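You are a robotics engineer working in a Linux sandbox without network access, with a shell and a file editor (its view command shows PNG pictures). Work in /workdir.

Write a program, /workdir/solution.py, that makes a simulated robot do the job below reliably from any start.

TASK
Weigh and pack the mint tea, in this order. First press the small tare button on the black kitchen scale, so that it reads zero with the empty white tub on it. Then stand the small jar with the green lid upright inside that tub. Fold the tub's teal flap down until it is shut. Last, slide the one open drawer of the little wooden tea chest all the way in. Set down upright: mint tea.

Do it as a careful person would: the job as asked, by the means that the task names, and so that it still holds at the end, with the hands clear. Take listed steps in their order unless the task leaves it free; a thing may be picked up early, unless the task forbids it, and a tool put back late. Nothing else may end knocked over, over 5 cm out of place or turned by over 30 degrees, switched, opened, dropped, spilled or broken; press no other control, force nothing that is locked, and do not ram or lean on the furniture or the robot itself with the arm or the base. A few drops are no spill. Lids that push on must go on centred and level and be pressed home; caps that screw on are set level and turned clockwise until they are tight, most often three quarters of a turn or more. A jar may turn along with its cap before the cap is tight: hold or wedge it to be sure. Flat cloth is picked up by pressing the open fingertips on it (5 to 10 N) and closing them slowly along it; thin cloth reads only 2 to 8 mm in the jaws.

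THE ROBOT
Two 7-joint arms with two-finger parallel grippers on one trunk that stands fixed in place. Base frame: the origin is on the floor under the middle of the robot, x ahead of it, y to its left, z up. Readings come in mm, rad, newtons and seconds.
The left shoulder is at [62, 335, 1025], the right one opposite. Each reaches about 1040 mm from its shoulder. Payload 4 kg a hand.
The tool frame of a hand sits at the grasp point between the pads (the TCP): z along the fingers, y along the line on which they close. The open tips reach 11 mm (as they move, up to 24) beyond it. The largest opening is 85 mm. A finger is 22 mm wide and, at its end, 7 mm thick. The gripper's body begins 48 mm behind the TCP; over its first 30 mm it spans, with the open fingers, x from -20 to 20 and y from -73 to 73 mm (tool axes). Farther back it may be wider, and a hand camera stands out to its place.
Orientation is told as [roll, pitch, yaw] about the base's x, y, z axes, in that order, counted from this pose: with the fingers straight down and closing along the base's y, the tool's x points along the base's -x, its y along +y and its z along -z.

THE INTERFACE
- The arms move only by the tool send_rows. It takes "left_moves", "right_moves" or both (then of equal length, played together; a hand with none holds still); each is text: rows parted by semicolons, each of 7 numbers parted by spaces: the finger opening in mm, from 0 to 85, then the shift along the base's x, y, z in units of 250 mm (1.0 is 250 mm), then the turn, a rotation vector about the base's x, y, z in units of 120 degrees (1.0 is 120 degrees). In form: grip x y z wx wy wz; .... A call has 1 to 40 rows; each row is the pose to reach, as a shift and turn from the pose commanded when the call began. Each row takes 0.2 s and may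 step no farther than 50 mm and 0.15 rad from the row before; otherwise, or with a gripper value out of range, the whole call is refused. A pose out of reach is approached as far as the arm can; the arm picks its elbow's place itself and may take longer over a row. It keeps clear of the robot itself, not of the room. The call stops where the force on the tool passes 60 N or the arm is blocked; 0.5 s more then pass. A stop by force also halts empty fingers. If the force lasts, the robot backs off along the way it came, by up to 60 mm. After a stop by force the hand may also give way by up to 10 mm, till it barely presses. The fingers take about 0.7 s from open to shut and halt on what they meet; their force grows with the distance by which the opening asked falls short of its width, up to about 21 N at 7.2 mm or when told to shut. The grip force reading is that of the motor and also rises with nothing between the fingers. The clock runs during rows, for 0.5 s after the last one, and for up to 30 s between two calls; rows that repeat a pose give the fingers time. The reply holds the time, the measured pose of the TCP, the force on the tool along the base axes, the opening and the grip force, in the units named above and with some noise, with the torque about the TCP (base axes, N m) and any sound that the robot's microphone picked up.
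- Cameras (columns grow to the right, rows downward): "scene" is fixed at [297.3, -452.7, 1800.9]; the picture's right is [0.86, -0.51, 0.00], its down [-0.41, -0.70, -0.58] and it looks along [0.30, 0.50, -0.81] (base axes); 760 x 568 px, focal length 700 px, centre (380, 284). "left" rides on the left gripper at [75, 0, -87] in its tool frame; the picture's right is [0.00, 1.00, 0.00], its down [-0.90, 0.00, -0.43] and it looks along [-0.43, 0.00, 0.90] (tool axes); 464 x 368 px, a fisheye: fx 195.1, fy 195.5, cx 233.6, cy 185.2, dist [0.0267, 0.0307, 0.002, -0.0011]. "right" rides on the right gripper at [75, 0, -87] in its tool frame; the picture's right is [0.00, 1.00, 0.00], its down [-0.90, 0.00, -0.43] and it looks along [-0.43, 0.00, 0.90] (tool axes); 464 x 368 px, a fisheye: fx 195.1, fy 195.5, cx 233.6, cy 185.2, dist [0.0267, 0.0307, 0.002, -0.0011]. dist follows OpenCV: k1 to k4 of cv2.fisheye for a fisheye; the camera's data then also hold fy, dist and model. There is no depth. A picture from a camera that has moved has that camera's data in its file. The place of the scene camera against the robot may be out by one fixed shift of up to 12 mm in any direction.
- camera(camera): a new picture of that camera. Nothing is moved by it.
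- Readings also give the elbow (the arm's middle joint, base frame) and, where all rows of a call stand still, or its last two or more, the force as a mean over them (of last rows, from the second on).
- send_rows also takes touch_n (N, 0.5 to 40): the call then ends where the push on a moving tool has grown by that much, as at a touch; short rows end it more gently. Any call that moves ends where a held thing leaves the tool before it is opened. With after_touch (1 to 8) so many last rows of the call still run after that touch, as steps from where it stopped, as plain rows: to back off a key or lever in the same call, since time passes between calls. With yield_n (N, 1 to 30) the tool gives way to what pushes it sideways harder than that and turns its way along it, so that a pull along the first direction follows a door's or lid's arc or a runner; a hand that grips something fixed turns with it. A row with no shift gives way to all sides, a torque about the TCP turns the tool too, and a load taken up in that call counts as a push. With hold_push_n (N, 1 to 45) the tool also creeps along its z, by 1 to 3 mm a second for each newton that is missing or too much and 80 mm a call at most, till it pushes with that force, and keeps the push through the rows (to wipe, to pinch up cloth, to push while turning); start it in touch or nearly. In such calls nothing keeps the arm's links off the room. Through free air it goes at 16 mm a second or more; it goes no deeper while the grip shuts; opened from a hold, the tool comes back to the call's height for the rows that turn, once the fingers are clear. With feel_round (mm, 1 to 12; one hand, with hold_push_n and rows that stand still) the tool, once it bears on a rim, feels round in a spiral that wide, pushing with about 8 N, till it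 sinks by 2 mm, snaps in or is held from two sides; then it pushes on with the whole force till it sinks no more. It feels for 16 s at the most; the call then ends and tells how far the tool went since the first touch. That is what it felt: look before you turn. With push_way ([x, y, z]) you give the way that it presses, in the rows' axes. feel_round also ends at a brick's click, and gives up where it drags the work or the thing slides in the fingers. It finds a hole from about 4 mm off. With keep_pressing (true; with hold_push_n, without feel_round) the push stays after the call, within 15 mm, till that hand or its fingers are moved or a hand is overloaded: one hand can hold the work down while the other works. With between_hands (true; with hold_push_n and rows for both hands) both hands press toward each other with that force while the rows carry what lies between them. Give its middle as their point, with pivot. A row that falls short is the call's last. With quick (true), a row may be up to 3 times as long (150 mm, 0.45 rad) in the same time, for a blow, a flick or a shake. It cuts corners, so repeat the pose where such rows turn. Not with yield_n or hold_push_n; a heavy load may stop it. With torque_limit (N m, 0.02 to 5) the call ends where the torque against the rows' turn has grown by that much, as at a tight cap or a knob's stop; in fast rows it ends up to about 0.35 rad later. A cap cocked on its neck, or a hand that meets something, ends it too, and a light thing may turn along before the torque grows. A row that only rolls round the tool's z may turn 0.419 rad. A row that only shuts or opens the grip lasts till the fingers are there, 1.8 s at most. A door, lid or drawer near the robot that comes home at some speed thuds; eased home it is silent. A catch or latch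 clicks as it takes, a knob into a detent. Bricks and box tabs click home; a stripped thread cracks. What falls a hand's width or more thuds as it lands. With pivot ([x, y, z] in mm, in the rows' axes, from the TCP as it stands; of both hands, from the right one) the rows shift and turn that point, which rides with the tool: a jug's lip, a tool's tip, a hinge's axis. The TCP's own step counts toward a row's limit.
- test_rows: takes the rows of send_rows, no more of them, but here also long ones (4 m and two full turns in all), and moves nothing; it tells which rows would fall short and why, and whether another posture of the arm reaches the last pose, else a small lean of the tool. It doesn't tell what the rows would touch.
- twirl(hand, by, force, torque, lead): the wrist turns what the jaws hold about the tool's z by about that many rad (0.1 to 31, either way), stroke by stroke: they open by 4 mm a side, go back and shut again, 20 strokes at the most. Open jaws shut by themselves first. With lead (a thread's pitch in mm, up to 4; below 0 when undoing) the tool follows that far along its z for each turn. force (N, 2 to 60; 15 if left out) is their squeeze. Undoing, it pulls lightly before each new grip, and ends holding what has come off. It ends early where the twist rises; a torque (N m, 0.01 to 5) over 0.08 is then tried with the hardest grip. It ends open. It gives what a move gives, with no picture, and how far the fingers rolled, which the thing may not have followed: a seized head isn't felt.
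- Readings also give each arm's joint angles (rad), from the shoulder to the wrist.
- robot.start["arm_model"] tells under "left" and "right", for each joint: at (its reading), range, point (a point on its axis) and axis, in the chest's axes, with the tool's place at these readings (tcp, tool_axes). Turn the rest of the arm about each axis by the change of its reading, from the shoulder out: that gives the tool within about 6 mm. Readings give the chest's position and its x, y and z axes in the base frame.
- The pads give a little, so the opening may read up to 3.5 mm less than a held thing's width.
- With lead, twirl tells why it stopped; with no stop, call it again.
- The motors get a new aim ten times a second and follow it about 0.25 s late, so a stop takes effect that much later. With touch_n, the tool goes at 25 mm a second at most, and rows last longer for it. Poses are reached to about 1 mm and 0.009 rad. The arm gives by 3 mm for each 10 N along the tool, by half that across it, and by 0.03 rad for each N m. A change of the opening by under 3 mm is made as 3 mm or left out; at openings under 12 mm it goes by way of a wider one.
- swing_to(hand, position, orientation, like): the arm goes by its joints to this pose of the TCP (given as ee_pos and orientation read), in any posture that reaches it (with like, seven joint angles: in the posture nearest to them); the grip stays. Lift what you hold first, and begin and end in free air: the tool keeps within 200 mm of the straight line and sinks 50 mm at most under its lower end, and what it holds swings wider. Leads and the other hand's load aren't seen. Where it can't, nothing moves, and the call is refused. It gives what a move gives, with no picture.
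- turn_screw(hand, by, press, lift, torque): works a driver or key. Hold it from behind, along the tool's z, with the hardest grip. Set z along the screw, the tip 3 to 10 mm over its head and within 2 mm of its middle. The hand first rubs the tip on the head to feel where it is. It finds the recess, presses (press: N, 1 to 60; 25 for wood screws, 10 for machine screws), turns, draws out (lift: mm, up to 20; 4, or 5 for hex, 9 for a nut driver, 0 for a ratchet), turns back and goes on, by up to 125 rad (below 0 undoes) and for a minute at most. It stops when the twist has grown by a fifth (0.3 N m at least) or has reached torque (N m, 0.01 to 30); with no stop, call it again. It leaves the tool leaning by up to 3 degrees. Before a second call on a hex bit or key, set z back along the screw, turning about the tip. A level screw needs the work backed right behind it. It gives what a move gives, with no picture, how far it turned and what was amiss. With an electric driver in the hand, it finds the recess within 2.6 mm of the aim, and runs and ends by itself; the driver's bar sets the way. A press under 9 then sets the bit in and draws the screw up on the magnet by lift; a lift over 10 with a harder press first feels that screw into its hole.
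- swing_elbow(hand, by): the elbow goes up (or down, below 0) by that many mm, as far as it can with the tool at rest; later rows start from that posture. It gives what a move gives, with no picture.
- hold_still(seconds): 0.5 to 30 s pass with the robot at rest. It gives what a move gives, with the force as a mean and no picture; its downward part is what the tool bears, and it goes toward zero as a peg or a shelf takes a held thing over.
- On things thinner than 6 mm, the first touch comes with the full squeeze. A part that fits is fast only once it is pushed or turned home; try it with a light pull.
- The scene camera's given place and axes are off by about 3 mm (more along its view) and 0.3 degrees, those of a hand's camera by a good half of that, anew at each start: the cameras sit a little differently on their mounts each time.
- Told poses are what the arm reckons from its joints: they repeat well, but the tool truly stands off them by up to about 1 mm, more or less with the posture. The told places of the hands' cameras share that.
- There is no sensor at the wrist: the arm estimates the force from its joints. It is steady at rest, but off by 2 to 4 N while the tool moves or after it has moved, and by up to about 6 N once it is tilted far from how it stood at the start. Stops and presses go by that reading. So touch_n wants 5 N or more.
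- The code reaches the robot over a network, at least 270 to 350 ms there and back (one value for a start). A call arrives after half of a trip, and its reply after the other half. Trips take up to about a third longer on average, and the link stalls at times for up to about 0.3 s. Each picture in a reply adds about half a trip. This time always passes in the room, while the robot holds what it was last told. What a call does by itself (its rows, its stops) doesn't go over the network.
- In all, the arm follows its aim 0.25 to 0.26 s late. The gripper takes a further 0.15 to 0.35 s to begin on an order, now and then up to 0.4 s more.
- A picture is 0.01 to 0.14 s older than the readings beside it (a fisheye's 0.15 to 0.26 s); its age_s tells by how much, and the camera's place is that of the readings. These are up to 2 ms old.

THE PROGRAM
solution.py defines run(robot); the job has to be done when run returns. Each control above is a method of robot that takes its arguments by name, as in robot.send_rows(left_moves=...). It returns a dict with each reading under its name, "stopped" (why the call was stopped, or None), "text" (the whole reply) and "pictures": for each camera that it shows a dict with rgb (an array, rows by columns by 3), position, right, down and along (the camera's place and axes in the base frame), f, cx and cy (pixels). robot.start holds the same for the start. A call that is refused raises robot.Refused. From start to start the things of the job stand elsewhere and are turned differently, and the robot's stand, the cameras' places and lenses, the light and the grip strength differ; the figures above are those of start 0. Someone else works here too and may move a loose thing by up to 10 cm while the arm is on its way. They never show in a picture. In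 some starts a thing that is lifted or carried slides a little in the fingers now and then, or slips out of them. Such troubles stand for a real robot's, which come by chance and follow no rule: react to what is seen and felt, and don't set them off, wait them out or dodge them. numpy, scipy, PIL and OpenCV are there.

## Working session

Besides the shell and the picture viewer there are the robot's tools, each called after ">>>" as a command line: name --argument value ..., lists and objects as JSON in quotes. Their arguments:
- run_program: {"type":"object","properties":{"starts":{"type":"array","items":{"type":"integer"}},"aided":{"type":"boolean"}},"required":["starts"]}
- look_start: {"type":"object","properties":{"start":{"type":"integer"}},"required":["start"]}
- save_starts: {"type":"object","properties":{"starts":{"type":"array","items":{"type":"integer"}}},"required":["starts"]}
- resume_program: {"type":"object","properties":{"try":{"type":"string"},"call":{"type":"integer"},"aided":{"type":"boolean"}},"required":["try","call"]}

Start 0 reads:
time: 0.0
left_ee_pos: [351.5, 133.9, 1226.9]
left_orientation: [0.0, 0.0, 0.0]
left_wrist_force: [0.0, 0.0, 0.0]
left_torque: [0.0, 0.0, 0.0]
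left_finger_gap: 85.1
left_finger_force: 0.1
left_joint angles: [0.482, 0.127, -0.133, 1.14, 0.017, 1.876, 2.534]
left_elbow: [108.9, 310.0, 1442.0]
right_ee_pos: [336.7, -167.6, 1227.2]
right_orientation: [0.0, 0.0, 0.0]
right_wrist_force: [0.0, 0.0, 0.0]
right_torque: [0.0, 0.0, 0.0]
right_finger_gap: 85.1
right_finger_force: 0.1
right_joint angles: [0.51, 0.049, -0.017, 1.227, 0.0, 1.868, 2.615]
right_elbow: [80.0, -324.9, 1444.9]
chest position: [0.1, -0.0, 1024.8]
chest axes: [[1.0, 0.0, 0.0], [0.0, 1.0, 0.0], [0.0, 0.0, 1.0]]
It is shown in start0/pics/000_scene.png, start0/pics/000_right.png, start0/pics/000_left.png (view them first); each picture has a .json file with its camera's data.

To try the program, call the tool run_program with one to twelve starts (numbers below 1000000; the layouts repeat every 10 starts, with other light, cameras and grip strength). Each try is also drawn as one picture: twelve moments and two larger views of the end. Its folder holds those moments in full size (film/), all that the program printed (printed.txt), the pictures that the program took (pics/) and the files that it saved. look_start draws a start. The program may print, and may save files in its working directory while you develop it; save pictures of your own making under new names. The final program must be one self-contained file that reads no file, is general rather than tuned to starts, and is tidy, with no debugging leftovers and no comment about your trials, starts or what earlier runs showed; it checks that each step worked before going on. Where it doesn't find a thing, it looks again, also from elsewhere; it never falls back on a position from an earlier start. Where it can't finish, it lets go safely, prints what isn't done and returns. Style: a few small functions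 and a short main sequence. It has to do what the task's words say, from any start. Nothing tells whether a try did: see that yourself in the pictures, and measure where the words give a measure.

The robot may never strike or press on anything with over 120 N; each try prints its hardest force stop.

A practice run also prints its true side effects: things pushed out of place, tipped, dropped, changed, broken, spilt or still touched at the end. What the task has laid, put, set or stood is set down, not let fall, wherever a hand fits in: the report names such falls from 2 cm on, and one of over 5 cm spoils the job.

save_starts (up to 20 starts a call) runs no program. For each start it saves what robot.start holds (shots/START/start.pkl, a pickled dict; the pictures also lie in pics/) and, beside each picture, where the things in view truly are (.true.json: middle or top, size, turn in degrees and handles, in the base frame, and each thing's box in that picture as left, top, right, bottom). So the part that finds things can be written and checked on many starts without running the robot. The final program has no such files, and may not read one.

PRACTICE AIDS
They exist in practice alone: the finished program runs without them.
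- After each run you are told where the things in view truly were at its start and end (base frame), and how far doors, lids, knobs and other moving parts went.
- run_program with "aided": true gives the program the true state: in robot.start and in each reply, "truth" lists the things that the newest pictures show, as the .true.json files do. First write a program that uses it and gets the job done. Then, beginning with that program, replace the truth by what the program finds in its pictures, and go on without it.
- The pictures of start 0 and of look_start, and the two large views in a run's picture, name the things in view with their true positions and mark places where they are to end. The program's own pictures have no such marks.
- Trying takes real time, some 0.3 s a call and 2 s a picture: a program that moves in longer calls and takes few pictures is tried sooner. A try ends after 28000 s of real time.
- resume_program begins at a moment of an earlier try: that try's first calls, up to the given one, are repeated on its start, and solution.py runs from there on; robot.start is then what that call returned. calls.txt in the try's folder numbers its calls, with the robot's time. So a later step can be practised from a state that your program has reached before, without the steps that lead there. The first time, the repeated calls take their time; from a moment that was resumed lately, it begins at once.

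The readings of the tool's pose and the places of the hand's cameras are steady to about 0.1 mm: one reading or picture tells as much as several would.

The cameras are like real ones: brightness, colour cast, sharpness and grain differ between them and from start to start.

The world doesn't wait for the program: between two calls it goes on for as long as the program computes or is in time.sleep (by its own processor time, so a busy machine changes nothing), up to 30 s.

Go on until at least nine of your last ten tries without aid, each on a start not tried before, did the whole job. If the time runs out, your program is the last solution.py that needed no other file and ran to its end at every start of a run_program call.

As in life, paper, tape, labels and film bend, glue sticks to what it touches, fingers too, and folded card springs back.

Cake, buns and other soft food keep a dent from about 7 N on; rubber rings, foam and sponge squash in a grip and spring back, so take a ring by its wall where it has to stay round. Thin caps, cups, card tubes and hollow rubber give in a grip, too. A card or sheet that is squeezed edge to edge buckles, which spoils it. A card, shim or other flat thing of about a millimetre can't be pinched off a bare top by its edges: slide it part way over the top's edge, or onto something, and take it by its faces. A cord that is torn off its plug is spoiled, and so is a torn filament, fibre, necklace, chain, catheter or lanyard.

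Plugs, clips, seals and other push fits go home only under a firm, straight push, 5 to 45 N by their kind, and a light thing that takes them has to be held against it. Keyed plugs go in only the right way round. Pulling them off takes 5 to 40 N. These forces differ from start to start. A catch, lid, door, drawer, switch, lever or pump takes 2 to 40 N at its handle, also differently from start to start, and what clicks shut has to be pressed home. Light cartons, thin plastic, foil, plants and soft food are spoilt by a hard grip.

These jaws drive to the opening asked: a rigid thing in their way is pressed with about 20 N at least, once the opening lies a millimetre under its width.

```bash
cd /workdir; ls -laR . | head -50; cat start0/pics/*.json; nproc; free -g; python3 -c "import numpy, scipy, cv2, PIL; print(numpy.__version__, scipy.__version__, cv2.__version__, PIL.__version__)"
```

```text
.:
total 16
drwxr-xr-x  4 agent agent 4096 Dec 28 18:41 .
drwxr-xr-x 22 root  root  4096 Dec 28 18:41 ..
drwxr-xr-x  2 agent agent 4096 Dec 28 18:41 pics
drwxr-xr-x  3 agent agent 4096 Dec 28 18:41 start0

./pics:
total 8
drwxr-xr-x 2 agent agent 4096 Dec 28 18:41 .
drwxr-xr-x 4 agent agent 4096 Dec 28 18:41 ..

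./start0:
total 12
drwxr-xr-x 3 agent agent 4096 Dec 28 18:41 .
drwxr-xr-x 4 agent agent 4096 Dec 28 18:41 ..
drwxr-xr-x 2 agent agent 4096 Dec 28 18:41 pics

./start0/pics:
total 1136
drwxr-xr-x 2 agent agent   4096 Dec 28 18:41 .
drwxr-xr-x 3 agent agent   4096 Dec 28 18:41 ..
-rw-r--r-- 1 agent agent    270 Jan  1  1970 000_left.json
-rw-r--r-- 1 agent agent 224912 Jan  1  1970 000_left.png
-rw-r--r-- 1 agent agent    269 Jan  1  1970 000_right.json
-rw-r--r-- 1 agent agent 214046 Jan  1  1970 000_right.png
-rw-r--r-- 1 agent agent    196 Jan  1  1970 000_scene.json
-rw-r--r-- 1 agent agent 699061 Jan  1  1970 000_scene.png
{"position": [276.2, 133.7, 1314.5], "right": [-0.0003, 1.0, -0.0007], "down": [0.9022, 0.0005, 0.4314], "along": [0.4315, -0.0004, -0.9022], "f": 195.1, "cx": 233.6, "cy": 185.2, "fy": 195.5, "dist": [0.0267, 0.0307, 0.002, -0.0011], "model": "fisheye", "age_s": 0.222}{"position": [262.4, -167.2, 1313.9], "right": [-0.0004, 1.0, -0.0003], "down": [0.902, 0.0005, 0.4317], "along": [0.4317, -0.0001, -0.902], "f": 195.1, "cx": 233.6, "cy": 185.2, "fy": 195.5, "dist": [0.0267, 0.0307, 0.002, -0.0011], "model": "fisheye", "age_s": 0.165}{"position": [297.3, -452.7, 1800.9], "right": [0.8628, -0.5055, 0.0], "down": [-0.4103, -0.7003, -0.5842], "along": [0.2953, 0.504, -0.8116], "f": 699.9, "cx": 380.0, "cy": 284.0, "age_s": 0.022}2
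               total        used        free      shared  buff/cache   available
Mem:               3           0           3           0           0           3
Swap:              0           0           0
2.3.5 1.16.1 4.12.0 12.3.0
```

View /workdir/start0/pics/000_scene.png

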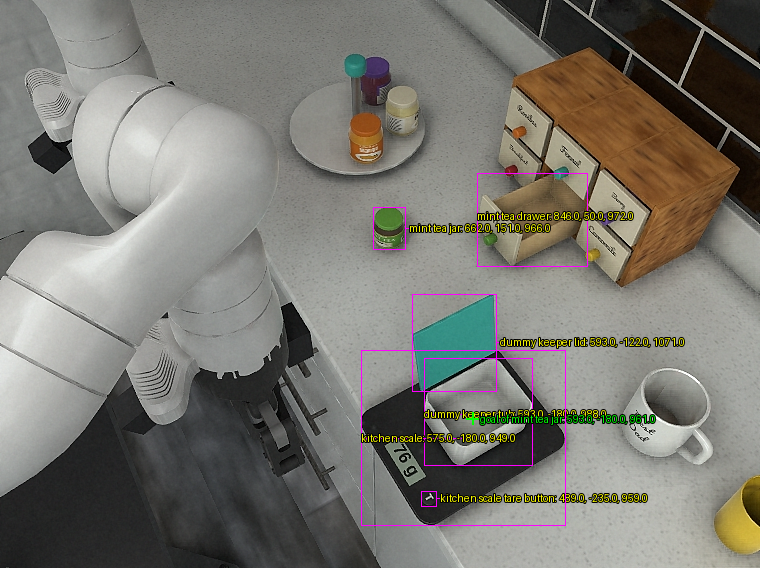

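View /workdir/start0/pics/000_right.png

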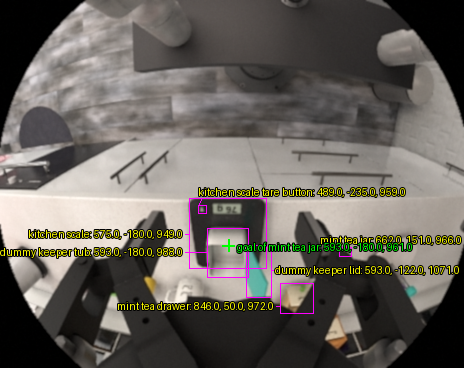

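View /workdir/start0/pics/000_left.png

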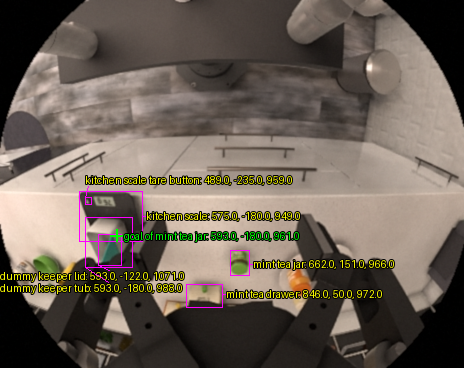

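>>> save_starts --starts '[0,1,2,3,4,5,6,7,8,9,10,11,12,13,14,15,16,17,18,19]'

```text
shots/0: start.pkl, pics/000_scene.true.json, pics/000_right.true.json, pics/000_left.true.json
shots/1: start.pkl, pics/000_scene.true.json, pics/000_right.true.json, pics/000_left.true.json
shots/2: start.pkl, pics/000_scene.true.json, pics/000_right.true.json, pics/000_left.true.json
shots/3: start.pkl, pics/000_scene.true.json, pics/000_right.true.json, pics/000_left.true.json
shots/4: start.pkl, pics/000_scene.true.json, pics/000_right.true.json, pics/000_left.true.json
shots/5: start.pkl, pics/000_scene.true.json, pics/000_right.true.json, pics/000_left.true.json
shots/6: start.pkl, pics/000_scene.true.json, pics/000_right.true.json, pics/000_left.true.json
shots/7: start.pkl, pics/000_scene.true.json, pics/000_right.true.json, pics/000_left.true.json
shots/8: start.pkl, pics/000_scene.true.json, pics/000_right.true.json, pics/000_left.true.json
shots/9: start.pkl, pics/000_scene.true.json, pics/000_right.true.json, pics/000_left.true.json
shots/10: start.pkl, pics/000_scene.true.json, pics/000_right.true.json, pics/000_left.true.json
shots/11: start.pkl, pics/000_scene.true.json, pics/000_right.true.json, pics/000_left.true.json
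shots/12: start.pkl, pics/000_scene.true.json, pics/000_right.true.json, pics/000_left.true.json
shots/13: start.pkl, pics/000_scene.true.json, pics/000_right.true.json, pics/000_left.true.json
shots/14: start.pkl, pics/000_scene.true.json, pics/000_right.true.json, pics/000_left.true.json
shots/15: start.pkl, pics/000_scene.true.json, pics/000_right.true.json, pics/000_left.true.json
shots/16: start.pkl, pics/000_scene.true.json, pics/000_right.true.json, pics/000_left.true.json
shots/17: start.pkl, pics/000_scene.true.json, pics/000_right.true.json, pics/000_left.true.json
shots/18: start.pkl, pics/000_scene.true.json, pics/000_right.true.json, pics/000_left.true.json
shots/19: start.pkl, pics/000_scene.true.json, pics/000_right.true.json, pics/000_left.true.json
```

```bash
cd /workdir; ls -R shots/0; cat shots/0/pics/000_scene.true.json; echo; python3 -c "
import pickle
s=pickle.load(open('shots/0/start.pkl','rb'))
for k,v in s.items():
    if k=='pictures':
        for c,p in v.items(): print(c,{a:(b if a!='rgb' else b.shape) for a,b in p.items()})
    else: print(k,repr(v))
"
```

```text
shots/0:
pics
start.pkl

shots/0/pics:
000_left.json
000_left.png
000_left.true.json
000_right.json
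000_right.png
000_right.true.json
000_scene.json
000_scene.png
000_scene.true.json
{"time_s": 0.0, "things": [{"name": "kitchen scale tare button", "centre": [489.0, -235.0, 959.0], "handles": [[489.0, -235.0, 961.0]], "moves": "slides", "axis": [0.0, 0.0, -1.0], "now": -0.0, "shut_open": [0.0, 2.0], "box": [421, 491, 436, 506]}, {"name": "mint tea jar", "centre": [662.0, 151.0, 966.0], "size": [48.0, 48.0, 52.0], "yaw": -62.0, "tilt": 0, "foot_top_z": [940.0, 992.0], "box": [373, 207, 405, 249]}, {"name": "dummy keeper tub", "top": [593.0, -180.0, 961.0], "size": [96.0, 70.0], "yaw": 0.0}, {"name": "dummy keeper lid", "centre": [593.0, -122.0, 1071.0], "handles": [[593.0, -110.0, 1115.0]], "moves": "turns", "axis": [-1.0, 0.0, 0.0], "pivot": [593.0, -135.0, 1021.0], "now": 105.0, "shut_open": [0.0, 105.0], "box": [412, 294, 496, 391]}, {"name": "mint tea drawer", "centre": [846.0, 50.0, 972.0], "handles": [[780.0, 50.0, 971.0]], "moves": "slides", "axis": [-1.0, 0.0, 0.0], "now": 115.0, "shut_open": [0.0, 115.0], "box": [477, 173, 587, 266]}, {"name": "dummy keeper tub", "centre": [593.0, -180.0, 988.0], "size": [110.0, 85.0, 60.0], "yaw": 0.0, "tilt": 0, "foot_top_z": [958.0, 1018.0], "box": [424, 358, 532, 465]}, {"name": "kitchen scale", "centre": [575.0, -180.0, 949.0], "size": [170.0, 220.0, 18.0], "yaw": -90.0, "tilt": 0, "foot_top_z": [940.0, 958.0], "box": [361, 350, 565, 525]}]}
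stopped None
text 'time: 0.0\nleft_ee_pos: [351.5, 133.9, 1226.9]\nleft_orientation: [0.0, 0.0, 0.0]\nleft_wrist_force: [0.0, 0.0, 0.0]\nleft_torque: [0.0, 0.0, 0.0]\nleft_finger_gap: 85.1\nleft_finger_force: 0.1\nleft_joint angles: [0.482, 0.127, -0.133, 1.14, 0.017, 1.876, 2.534]\nleft_elbow: [108.9, 310.0, 1442.0]\nright_ee_pos: [336.7, -167.6, 1227.2]\nright_orientation: [0.0, 0.0, 0.0]\nright_wrist_force: [0.0, 0.0, 0.0]\nright_torque: [0.0, 0.0, 0.0]\nright_finger_gap: 85.1\nright_finger_force: 0.1\nright_joint angles: [0.51, 0.049, -0.017, 1.227, 0.0, 1.868, 2.615]\nright_elbow: [80.0, -324.9, 1444.9]\nchest position: [0.1, -0.0, 1024.8]\nchest axes: [[1.0, 0.0, 0.0], [0.0, 1.0, 0.0], [0.0, 0.0, 1.0]]'
time 0.0
left_ee_pos [351.5, 133.9, 1226.9]
left_orientation [0.0, 0.0, 0.0]
left_wrist_force [0.0, 0.0, 0.0]
left_torque [0.0, 0.0, 0.0]
left_finger_gap 85.1
left_finger_force 0.1
left_joint angles [0.482, 0.127, -0.133, 1.14, 0.017, 1.876, 2.534]
left_elbow [108.9, 310.0, 1442.0]
right_ee_pos [336.7, -167.6, 1227.2]
right_orientation [0.0, 0.0, 0.0]
right_wrist_force [0.0, 0.0, 0.0]
right_torque [0.0, 0.0, 0.0]
right_finger_gap 85.1
right_finger_force 0.1
right_joint angles [0.51, 0.049, -0.017, 1.227, 0.0, 1.868, 2.615]
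right_elbow [80.0, -324.9, 1444.9]
chest position [0.1, -0.0, 1024.8]
chest axes [[1.0, 0.0, 0.0], [0.0, 1.0, 0.0], [0.0, 0.0, 1.0]]
scene {'position': array([ 297.3, -452.7, 1800.9]), 'right': array([ 0.8628, -0.5055,  0.    ]), 'down': array([-0.4103, -0.7003, -0.5842]), 'along': array([ 0.2953,  0.504 , -0.8116]), 'f': 699.9, 'cx': 380.0, 'cy': 284.0, 'age_s': 0.022, 'rgb': (568, 760, 3)}
right {'position': array([ 262.4, -167.2, 1313.9]), 'right': array([-4.e-04,  1.e+00, -3.e-04]), 'down': array([9.020e-01, 5.000e-04, 4.317e-01]), 'along': array([ 4.317e-01, -1.000e-04, -9.020e-01]), 'f': 195.1, 'cx': 233.6, 'cy': 185.2, 'fy': 195.5, 'dist': array([ 0.0267,  0.0307,  0.002 , -0.0011]), 'model': 'fisheye', 'age_s': 0.165, 'rgb': (368, 464, 3)}
left {'position': array([ 276.2,  133.7, 1314.5]), 'right': array([-3.e-04,  1.e+00, -7.e-04]), 'down': array([9.022e-01, 5.000e-04, 4.314e-01]), 'along': array([ 4.315e-01, -4.000e-04, -9.022e-01]), 'f': 195.1, 'cx': 233.6, 'cy': 185.2, 'fy': 195.5, 'dist': array([ 0.0267,  0.0307,  0.002 , -0.0011]), 'model': 'fisheye', 'age_s': 0.222, 'rgb': (368, 464, 3)}
arm_model {'left': {'at': [0.48136, 0.12741, -0.13247, 1.13987, 0.01763, 1.87553, 2.53439], 'range': [[-3.05433, 3.05433], [-2.19911, 2.19911], [-3.05433, 3.05433], [0.03491, 2.53073], [-3.05433, 3.05433], [-2.04204, 2.04204], [-3.05433, 3.05433]], 'point': [[60.0, 330.0, -128.4], [62.5, 334.8, 0.0], [89.1, 328.0, 208.7], [109.2, 310.4, 417.5], [268.8, 191.7, 480.1], [351.6, 133.9, 511.8], [351.5, 133.8, 344.4]], 'axis': [[0.0, 0.0, -1.0], [0.463, 0.8864, 0.0], [0.1126, -0.0588, 0.9919], [0.575, 0.818, -0.0168], [0.7833, -0.5445, 0.2999], [0.5708, 0.8211, 0.0], [-0.0002, 0.0002, -1.0]], 'slides': [False, False, False, False, False, False, False], 'tcp': [351.5, 133.8, 202.3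], 'tool_axes': [[-1.0, 0.0002, 0.0002], [0.0002, 1.0, 0.0002], [-0.0002, 0.0002, -1.0]]}, 'right': {'at': [0.50911, 0.04835, -0.01833, 1.22644, 0.00087, 1.8668, 2.61398], 'range': [[-3.05433, 3.05433], [-2.19911, 2.19911], [-3.05433, 3.05433], [0.03491, 2.53073], [-3.05433, 3.05433], [-2.04204, 2.04204], [-3.05433, 3.05433]], 'point': [[60.0, -330.0, -128.4], [62.6, -334.7, 0.0], [74.6, -335.3, 210.1], [80.3, -324.8, 420.3], [249.3, -219.0, 481.1], [336.8, -167.9, 512.0], [336.7, -167.7, 344.5]], 'axis': [[0.0, 0.0, 1.0], [-0.4875, 0.8731, 0.0], [-0.0422, -0.0235, -0.9988], [-0.5034, 0.8641, 0.0009], [-0.8266, -0.4813, -0.2917], [-0.5032, 0.8642, 0.0001], [0.0, -0.0001, 1.0]], 'slides': [False, False, False, False, False, False, False], 'tcp': [336.7, -167.7, 202.5], 'tool_axes': [[-1.0, 0.0003, 0.0], [0.0003, 1.0, 0.0001], [0.0, 0.0001, -1.0]]}}
```

```bash
cd /workdir; mkdir -p dev view; python3 -c "
from PIL import Image
for g,ss in enumerate([(0,1,2,3),(4,5,6,7),(8,9,10,11)]):
    im=Image.new('RGB',(1520,1136))
    for i,s in enumerate(ss):
        im.paste(Image.open(f'shots/{s}/pics/000_scene.png'),((i%2)*760,(i//2)*568))
    im.save(f'view/m{g}.png')
"
```

```text
(no output)
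```

View /workdir/view/m0.png

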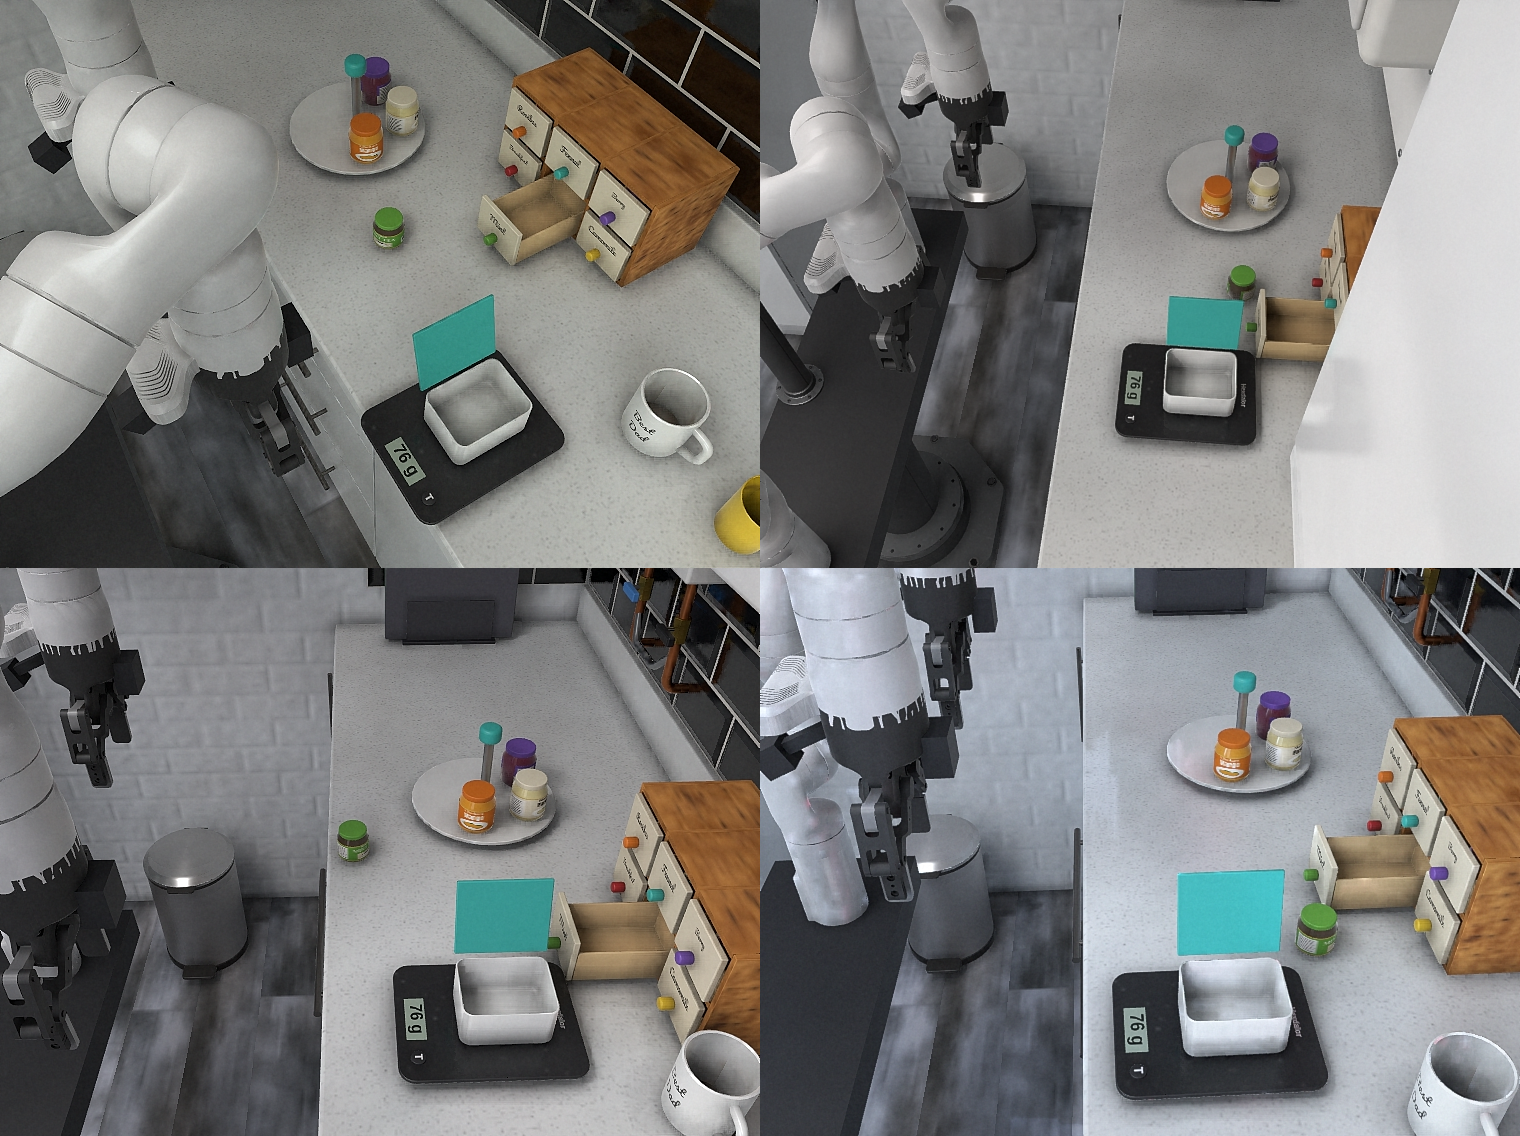

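View /workdir/view/m1.png

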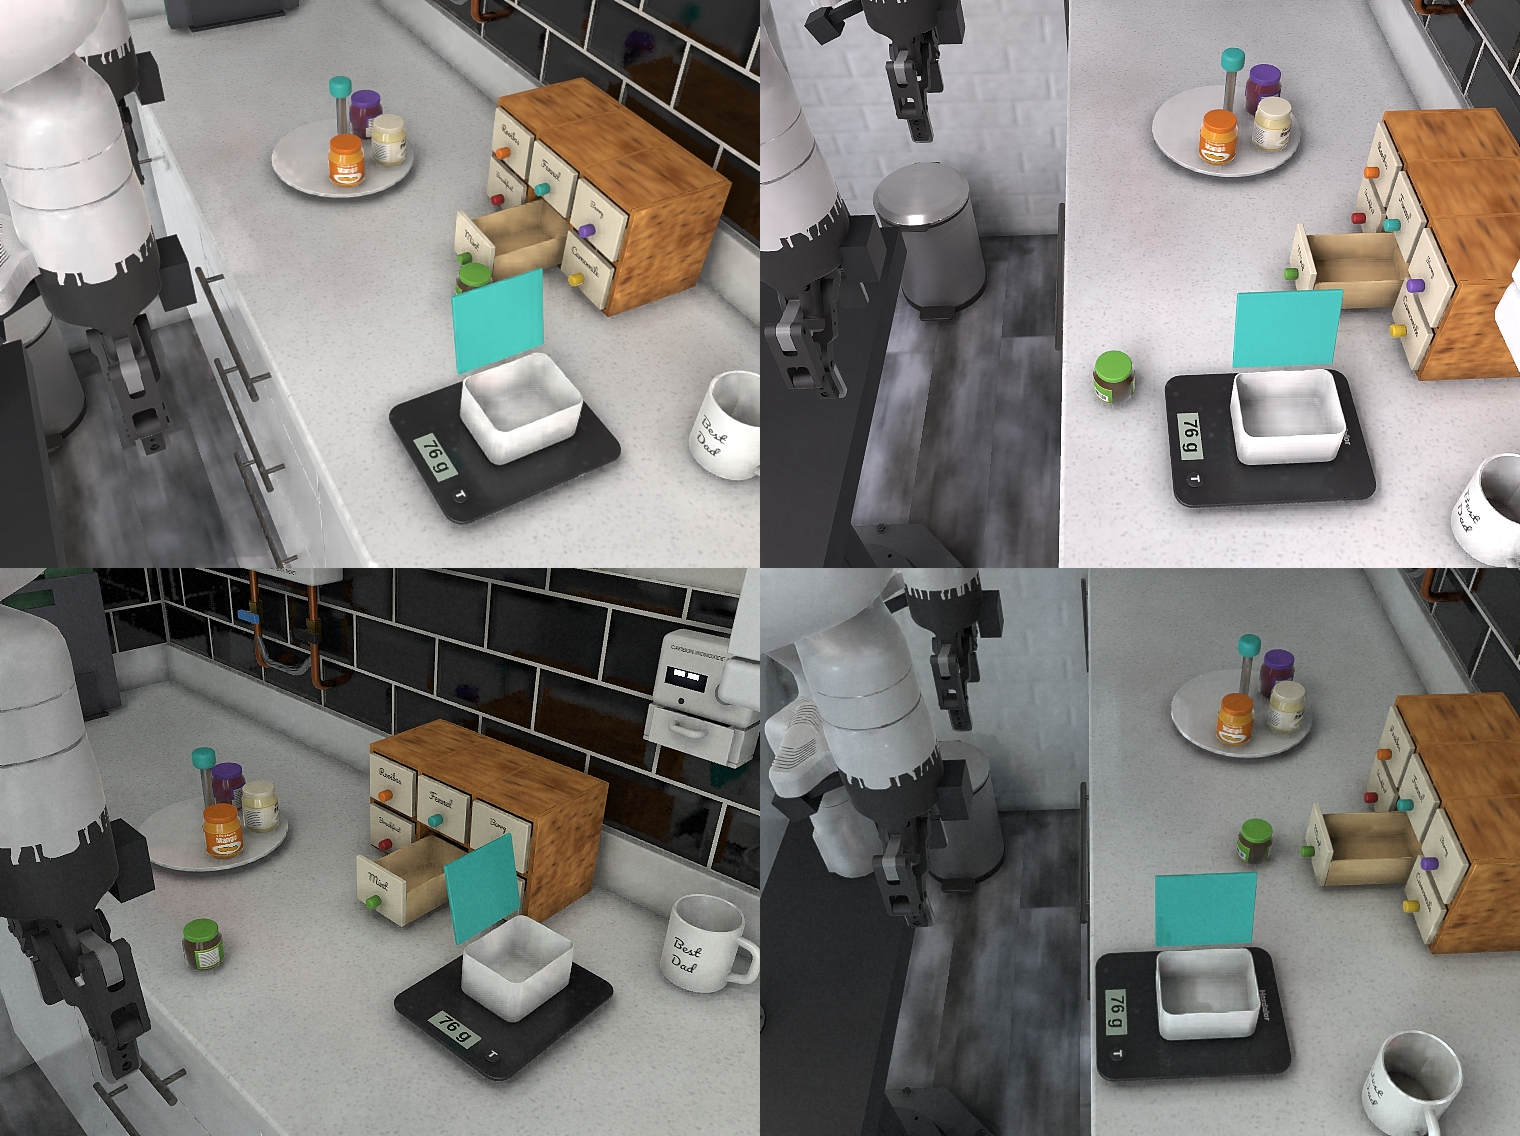

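View /workdir/view/m2.png

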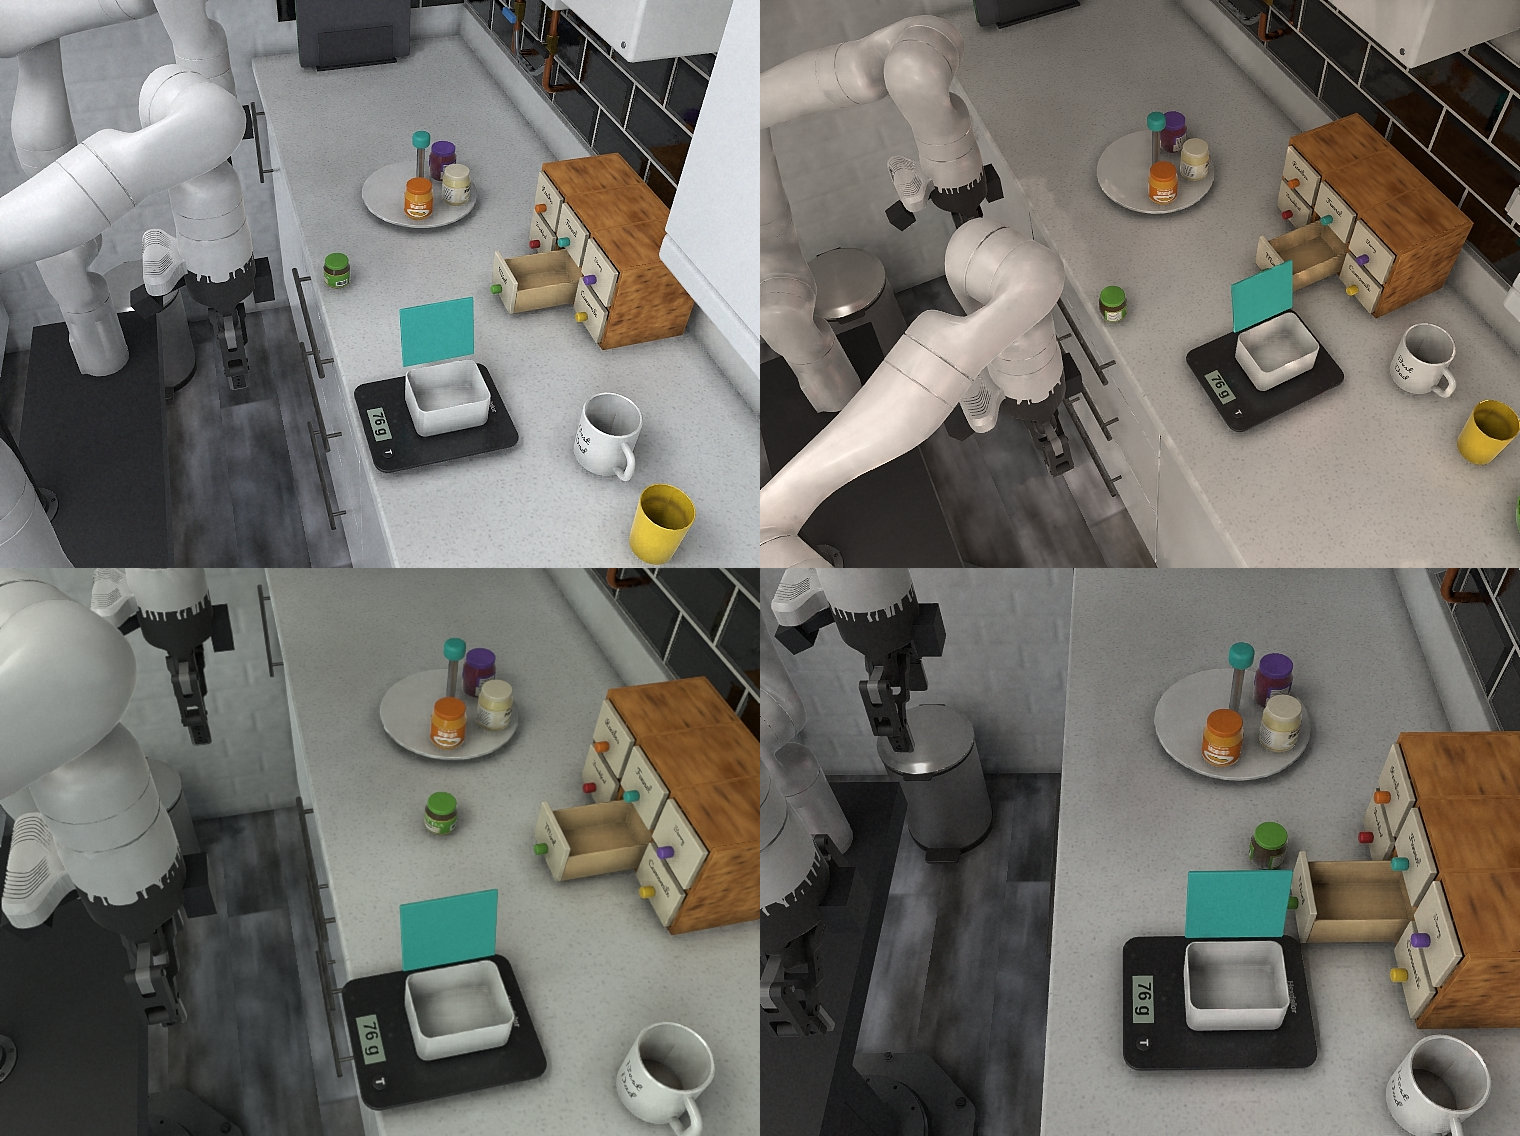

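```bash
cd /workdir; cat > dev/tr.py <<'E'
import json,pickle,sys
for s in map(int,sys.argv[1:]):
    st=pickle.load(open(f'shots/{s}/start.pkl','rb'))
    print('==',s,st['left_ee_pos'],st['right_ee_pos'],st['chest position'],st['scene']['position'],st['scene']['along'],st['scene']['f'])
    seen=set()
    for c in ('scene','left','right'):
      for t in json.load(open(f'shots/{s}/pics/000_{c}.true.json'))['things']:
        k=(t['name'],'top' in t)
        if k in seen: continue
        seen.add(k)
        if 'top' in t: continue
        print('  ',c[0],t['name'],*[f"{a}={b}" for a,b in t.items() if a not in('name','box','moves','tilt')])
E
python3 dev/tr.py 0 1 2 3 4 5 6 7 8 9 10 11
```

```text
Traceback (most recent call last):
  File "/workdir/dev/tr.py", line 4, in <module>
    print('==',s,st['left_ee_pos'],st['right_ee_pos'],st['chest position'],st['scene']['position'],st['scene']['along'],st['scene']['f'])
                                                                           ~~^^^^^^^^^
KeyError: 'scene'
```

```bash
cd /workdir; sed -i "s/st\['scene'\]/st['pictures']['scene']/g" dev/tr.py; python3 dev/tr.py 0 1 2 3 4 5 6 7 8 9 10 11 | sed 's/\.0\([],]\)/\1/g; s/shut_open=[^ ]* [^ ]*//; s/kitchen //; s/dummy keeper //'
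```

```text
== 0 [351.5, 133.9, 1226.9] [336.7, -167.6, 1227.2] [0.1, -0, 1024.8] [ 297.3 -452.7 1800.9] [ 0.2953  0.504  -0.8116] 699.9
   s scale tare button centre=[489, -235, 959] handles=[[489, -235, 961]] axis=[0, 0, -1] now=-0.0 
   s mint tea jar centre=[662, 151, 966] size=[48, 48, 52] yaw=-62.0 foot_top_z=[940, 992]
   s lid centre=[593, -122, 1071] handles=[[593, -110, 1115]] axis=[-1, 0, 0] pivot=[593, -135, 1021] now=105.0 
   s mint tea drawer centre=[846, 50, 972] handles=[[780, 50, 971]] axis=[-1, 0, 0] now=115.0 
   s tub centre=[593, -180, 988] size=[110, 85, 60] yaw=0.0 foot_top_z=[958, 1018]
   s scale centre=[575, -180, 949] size=[170, 220, 18] yaw=-90.0 foot_top_z=[940, 958]
== 1 [343.2, 153.6, 1227.6] [332.6, -176.1, 1252.4] [0.1, -0.1, 1024.7] [ 648.  -675.  2070.9] [-0.0485  0.5871 -0.8081] 780.3
   s scale tare button centre=[594, -127, 959] handles=[[594, -127, 961]] axis=[0, 0, -1] now=-0.0 
   s mint tea jar centre=[766, 144, 966] size=[48, 48, 52] yaw=147.0 foot_top_z=[940, 992]
   s lid centre=[698, -14, 1071] handles=[[698, -2, 1115]] axis=[-1, 0, 0] pivot=[698, -27, 1021] now=105.0 
   s mint tea drawer centre=[846, 50, 972] handles=[[780, 50, 971]] axis=[-1, 0, 0] now=115.0 
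== 2 [301.4, 224.9, 1227.4] [358.9, -111.8, 1227.5] [0, -0, 1024.8] [ 589.  -477.7 1683.1] [ 0.0294  0.7545 -0.6556] 722.0
   s scale tare button centre=[644, -9, 959] handles=[[644, -9, 961]] axis=[0, 0, -1] now=-0.0 
   s mint tea jar centre=[571, 374, 966] size=[48, 48, 52] yaw=58.0 foot_top_z=[940, 992]
   s lid centre=[748, 104, 1071] handles=[[748, 116, 1115]] axis=[-1, 0, 0] pivot=[748, 91, 1021] now=105.0 
   s mint tea drawer centre=[896, 150, 972] handles=[[830, 150, 971]] axis=[-1, 0, 0] now=115.0 
== 3 [353.3, 128.9, 1227.4] [346.4, -146.4, 1227.1] [0.1, 0.1, 1024.8] [ 516.2 -674.1 1637.5] [ 0.0419  0.7772 -0.6278] 780.3
   s scale tare button centre=[538, -185, 959] handles=[[538, -185, 961]] axis=[0, 0, -1] now=-0.0 
   s mint tea jar centre=[767, 3, 966] size=[48, 48, 52] yaw=67.0 foot_top_z=[940, 992]
   s lid centre=[642, -72, 1071] handles=[[642, -60, 1115]] axis=[-1, 0, 0] pivot=[642, -85, 1021] now=105.0 
   s mint tea drawer centre=[846, 100, 972] handles=[[780, 100, 971]] axis=[-1, 0, 0] now=115.0 
   s tub centre=[642, -130, 988] size=[110, 85, 60] yaw=0.0 foot_top_z=[958, 1018]
   s scale centre=[624, -130, 949] size=[170, 220, 18] yaw=-90.0 foot_top_z=[940, 958]
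== 4 [365.2, 88.4, 1227.6] [321.1, -196.4, 1226.7] [0, 0.1, 1024.9] [ 332.  -606.7 1666.7] [ 0.312   0.6797 -0.6639] 780.3
   s scale tare button centre=[594, -225, 959] handles=[[594, -225, 961]] axis=[0, 0, -1] now=-0.0 
   s mint tea jar centre=[767, 48, 966] size=[48, 48, 52] yaw=138.0 foot_top_z=[940, 992]
   s lid centre=[698, -112, 1071] handles=[[698, -100, 1115]] axis=[-1, 0, 0] pivot=[698, -125, 1021] now=105.0 
   s mint tea drawer centre=[846, 100, 972] handles=[[780, 100, 971]] axis=[-1, 0, 0] now=115.0 
== 5 [352.8, 131.3, 1227.1] [325.7, -188.4, 1227.2] [0.1, -0.1, 1024.9] [ 542.8 -593.2 1731.4] [ 0.0362  0.6694 -0.742 ] 780.3
   s scale tare button centre=[627, -185, 959] handles=[[627, -185, 961]] axis=[0, 0, -1] now=-0.0 
   s mint tea jar centre=[544, -51, 966] size=[48, 48, 52] yaw=-158.0 foot_top_z=[940, 992]
   s lid centre=[731, -72, 1071] handles=[[731, -60, 1115]] axis=[-1, 0, 0] pivot=[731, -85, 1021] now=105.0 
   s mint tea drawer centre=[846, 100, 972] handles=[[780, 100, 971]] axis=[-1, 0, 0] now=115.0 
== 6 [358.9, 112.2, 1227.1] [317.1, -203.4, 1227.1] [-0, -0.2, 1024.8] [ 211.5 -592.7 1574.6] [ 0.5746  0.6374 -0.5133] 780.3
   s scale tare button centre=[697, -235, 959] handles=[[697, -235, 961]] axis=[0, 0, -1] now=-0.0 
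   s mint tea jar centre=[566, 130, 966] size=[48, 48, 52] yaw=97.0 foot_top_z=[940, 992]
   s lid centre=[801, -122, 1071] handles=[[801, -110, 1115]] axis=[-1, 0, 0] pivot=[801, -135, 1021] now=105.0 
   s mint tea drawer centre=[846, 50, 972] handles=[[780, 50, 971]] axis=[-1, 0, 0] now=115.0 
== 7 [354.9, 125.6, 1227.6] [347.8, -141.3, 1227.4] [-0, -0, 1024.8] [ 514.7 -584.3 1741.5] [ 0.0322  0.6736 -0.7384] 749.1
   s scale tare button centre=[511, -185, 959] handles=[[511, -185, 961]] axis=[0, 0, -1] now=-0.0 
   s mint tea jar centre=[714, 127, 966] size=[48, 48, 52] yaw=-178.0 foot_top_z=[940, 992]
   s lid centre=[615, -72, 1071] handles=[[615, -60, 1115]] axis=[-1, 0, 0] pivot=[615, -85, 1021] now=105.0 
   s mint tea drawer centre=[846, 100, 972] handles=[[780, 100, 971]] axis=[-1, 0, 0] now=115.0 
   s tub centre=[615, -130, 988] size=[110, 85, 60] yaw=0.0 foot_top_z=[958, 1018]
   s scale centre=[597, -130, 949] size=[170, 220, 18] yaw=-90.0 foot_top_z=[940, 958]
== 8 [343.4, 154.5, 1227.8] [323.4, -192.3, 1227.1] [0.1, -0, 1024.7] [ 332.4 -847.  1894.1] [ 0.1861  0.7256 -0.6625] 780.3
   s scale tare button centre=[512, -185, 959] handles=[[512, -185, 961]] axis=[0, 0, -1] now=-0.0 
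   s mint tea jar centre=[521, 224, 966] size=[48, 48, 52] yaw=-102.0 foot_top_z=[940, 992]
   s lid centre=[616, -72, 1071] handles=[[616, -60, 1115]] axis=[-1, 0, 0] pivot=[616, -85, 1021] now=105.0 
   s mint tea drawer centre=[846, 100, 972] handles=[[780, 100, 971]] axis=[-1, 0, 0] now=115.0 
   s tub centre=[616, -130, 988] size=[110, 85, 60] yaw=0.0 foot_top_z=[958, 1018]
   s scale centre=[598, -130, 949] size=[170, 220, 18] yaw=-90.0 foot_top_z=[940, 958]
== 9 [353.4, 127.7, 1227.1] [323.8, -192.1, 1227.5] [0, -0.2, 1024.8] [ 237.9 -629.8 2062.1] [ 0.2803  0.5457 -0.7897] 780.3
   s scale tare button centre=[644, -162, 959] handles=[[644, -162, 961]] axis=[0, 0, -1] now=-0.0 
   s mint tea jar centre=[561, 119, 966] size=[48, 48, 52] yaw=89.0 foot_top_z=[940, 992]
   s lid centre=[748, -49, 1071] handles=[[748, -37, 1115]] axis=[-1, 0, 0] pivot=[748, -62, 1021] now=105.0 
   s mint tea drawer centre=[896, 50, 972] handles=[[830, 50, 971]] axis=[-1, 0, 0] now=115.0 
== 10 [352.1, 132.3, 1227.3] [313, -208.1, 1227] [0, -0.1, 1024.7] [ 427.2 -559.7 1760.9] [ 0.1249  0.63   -0.7665] 727.6
   s scale tare button centre=[489, -235, 959] handles=[[489, -235, 961]] axis=[0, 0, -1] now=-0.0 
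   s mint tea jar centre=[662, 151, 966] size=[48, 48, 52] yaw=-62.0 foot_top_z=[940, 992]
   s lid centre=[593, -122, 1071] handles=[[593, -110, 1115]] axis=[-1, 0, 0] pivot=[593, -135, 1021] now=105.0 
   s mint tea drawer centre=[846, 50, 972] handles=[[780, 50, 971]] axis=[-1, 0, 0] now=115.0 
   s tub centre=[593, -180, 988] size=[110, 85, 60] yaw=0.0 foot_top_z=[958, 1018]
   s scale centre=[575, -180, 949] size=[170, 220, 18] yaw=-90.0 foot_top_z=[940, 958]
== 11 [352.9, 131.9, 1226.5] [336.6, -166.3, 1227.2] [0, 0.1, 1024.9] [ 585.8 -452.6 1784. ] [ 0.0086  0.5871 -0.8094] 755.4
   s scale tare button centre=[594, -127, 959] handles=[[594, -127, 961]] axis=[0, 0, -1] now=-0.0 
   s mint tea jar centre=[766, 144, 966] size=[48, 48, 52] yaw=147.0 foot_top_z=[940, 992]
   s lid centre=[698, -14, 1071] handles=[[698, -2, 1115]] axis=[-1, 0, 0] pivot=[698, -27, 1021] now=105.0 
   s mint tea drawer centre=[846, 50, 972] handles=[[780, 50, 971]] axis=[-1, 0, 0] now=115.0 
   s tub centre=[698, -72, 988] size=[110, 85, 60] yaw=0.0 foot_top_z=[958, 1018]
```

```bash
cd /workdir; cat > dev/common.py <<'E'
import numpy as np, pickle, json, cv2
from PIL import Image
def load(s): return pickle.load(open(f'/workdir/shots/{s}/start.pkl','rb'))
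def truth(s):
    out={}
    for c in ('scene','left','right'):
        for t in json.load(open(f'/workdir/shots/{s}/pics/000_{c}.true.json'))['things']:
            if 'top' in t: continue
            out.setdefault(t['name'].replace('kitchen scale tare ','').replace('kitchen ','').replace('dummy keeper ','').replace('mint tea ',''),t)
    return out
def proj(p,P):
    P=np.atleast_2d(P)-np.array(p['position']); q=P@np.array([p['right'],p['down'],p['along']]).T
    if 'dist' in p:
        r=np.hypot(q[:,0],q[:,1]); t=np.arctan2(r,q[:,2]); k=p['dist']
        td=t*(1+k[0]*t**2+k[1]*t**4+k[2]*t**6+k[3]*t**8); s=td/np.maximum(r,1e-9)
        return np.c_[p['cx']+p['f']*s*q[:,0],p['cy']+p['fy']*s*q[:,1]]
    return np.c_[p['cx']+p['f']*q[:,0]/q[:,2],p['cy']+p['f']*q[:,1]/q[:,2]]
def rays(p,uv):
    uv=np.atleast_2d(np.array(uv,float))
    x=(uv[:,0]-p['cx'])/p['f']; y=(uv[:,1]-p['cy'])/p.get('fy',p['f'])
    if 'dist' in p:
        td=np.hypot(x,y); t=td.copy(); k=p['dist']
        for _ in range(30): t=td/(1+k[0]*t**2+k[1]*t**4+k[2]*t**6+k[3]*t**8)
        s=np.sin(t)/np.maximum(td,1e-9); d=np.c_[x*s,y*s,np.cos(t)]
    else:
        d=np.c_[x,y,np.ones(len(x))]; d/=np.linalg.norm(d,axis=1)[:,None]
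    return d@np.array([p['right'],p['down'],p['along']])
def onplane(p,uv,val,ax=2):
    d=rays(p,uv); o=np.array(p['position']); return o+d*((val-o[ax])/d[:,ax])[:,None]
def ortho(p,o,u,v,w,h,res=1.0):
    """picture resampled on the plane o + a*u + b*v"""
    a,b=np.meshgrid(np.arange(0,w,res),np.arange(0,h,res))
    P=np.array(o)+a.reshape(-1,1)*np.array(u)+b.reshape(-1,1)*np.array(v)
    uv=proj(p,P).astype(np.float32).reshape(*a.shape,2)
    return cv2.remap(p['rgb'],uv[...,0],uv[...,1],cv2.INTER_CUBIC)
def loadpic(path):
    p=json.load(open(path.replace('.png','.json'))); p['rgb']=np.array(Image.open(path).convert('RGB')); return p
def grid(ims,n):
    h=max(i.shape[0] for i in ims); w=max(i.shape[1] for i in ims)
    out=np.zeros((h*((len(ims)+n-1)//n),w*n,3),np.uint8)
    for k,i in enumerate(ims): out[(k//n)*h:(k//n)*h+i.shape[0],(k%n)*w:(k%n)*w+i.shape[1]]=i
    return out
E
cat > dev/a.py <<'E'
from common import *
ims=[]
for s,h in ((2,'left'),(11,'left'),(8,'right'),(7,'right')):
    st=load(s); p=st['pictures']['scene']; t=np.array(st[h+'_ee_pos'])
    im=ortho(p,t+[-150,0,320],[1,0,0],[0,0,-1],300,370,0.8).copy()
    for x in range(-150,150,50): cv2.line(im,(int((x+150)/.8),0),(int((x+150)/.8),1000),(255,255,0) if x else (255,0,0),1)
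    for z in range(0,320,50): cv2.line(im,(0,int((320-z)/.8)),(1000,int((320-z)/.8)),(255,255,0) if z else (255,0,0),1)
    ims.append(im)
Image.fromarray(grid(ims,4)).save('/workdir/view/a.png')
E
cd dev; python3 a.py
```

```text
(no output)
```

View /workdir/view/a.png

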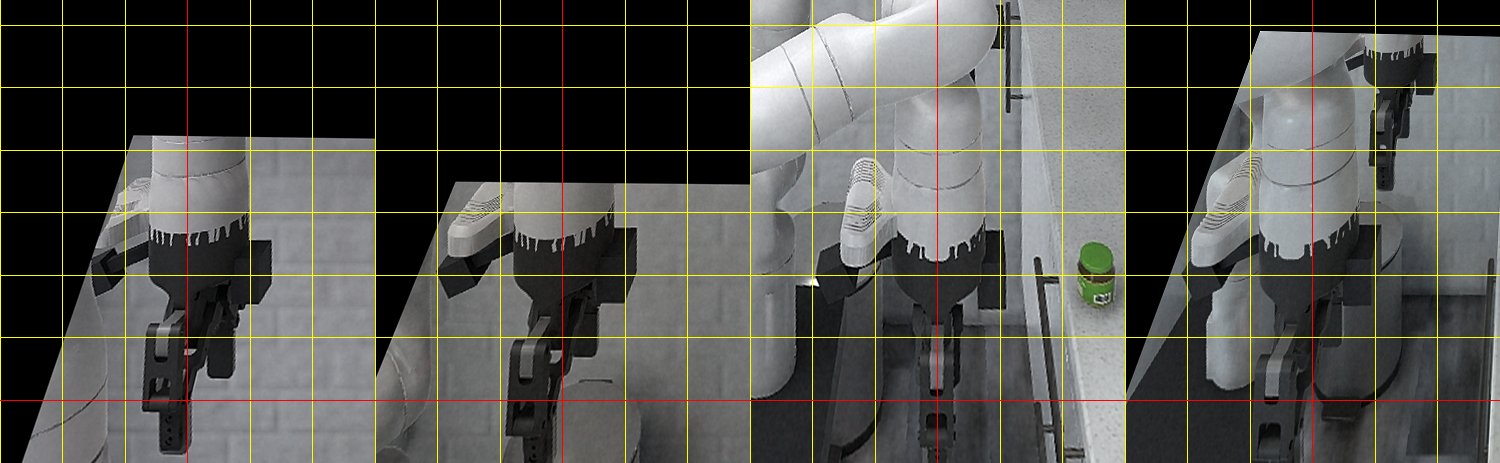

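```bash
cd /workdir/dev; cat > a.py <<'E'
from common import *
from scipy.optimize import least_squares
def knob(st,col,near):
    pass
def G(im,res,step,o):
    im=im.copy()
    for x in np.arange(0,im.shape[1]*res,step): cv2.line(im,(int(x/res),0),(int(x/res),2000),(255,255,0),1)
    for x in np.arange(0,im.shape[0]*res,step): cv2.line(im,(0,int(x/res)),(2000,int(x/res)),(255,255,0),1)
    return im
ims=[]
for s in (0,4,6):
    st=load(s); T=truth(s); p=st['pictures']['scene']; k=np.array(T['drawer']['handles'][0])
    ims.append(G(ortho(p,[k[0]+135,k[1]+200,1140],[0,-1,0],[0,0,-1],400,240,.8),.8,50,0))
for s in (0,3,5):
    st=load(s); T=truth(s); p=st['pictures']['scene']; k=np.array(T['button']['centre'])+[104,55,0]
    ims.append(G(ortho(p,[k[0]-200,k[1]+150,958],[1,0,0],[0,-1,0],400,300,.8),.8,50,0))
for s in (0,3,5):
    st=load(s); T=truth(s); p=st['pictures']['scene']; k=np.array(T['lid']['pivot'])
    up=np.array([0,np.sin(np.radians(15)),np.cos(np.radians(15))])
    ims.append(G(ortho(p,k+[-100,0,0]+up*120,[1,0,0],-up,200,140,.4),.4,20,0))
Image.fromarray(grid(ims,3)).save('/workdir/view/a.png')
E
python3 a.py
```

```text
(no output)
```

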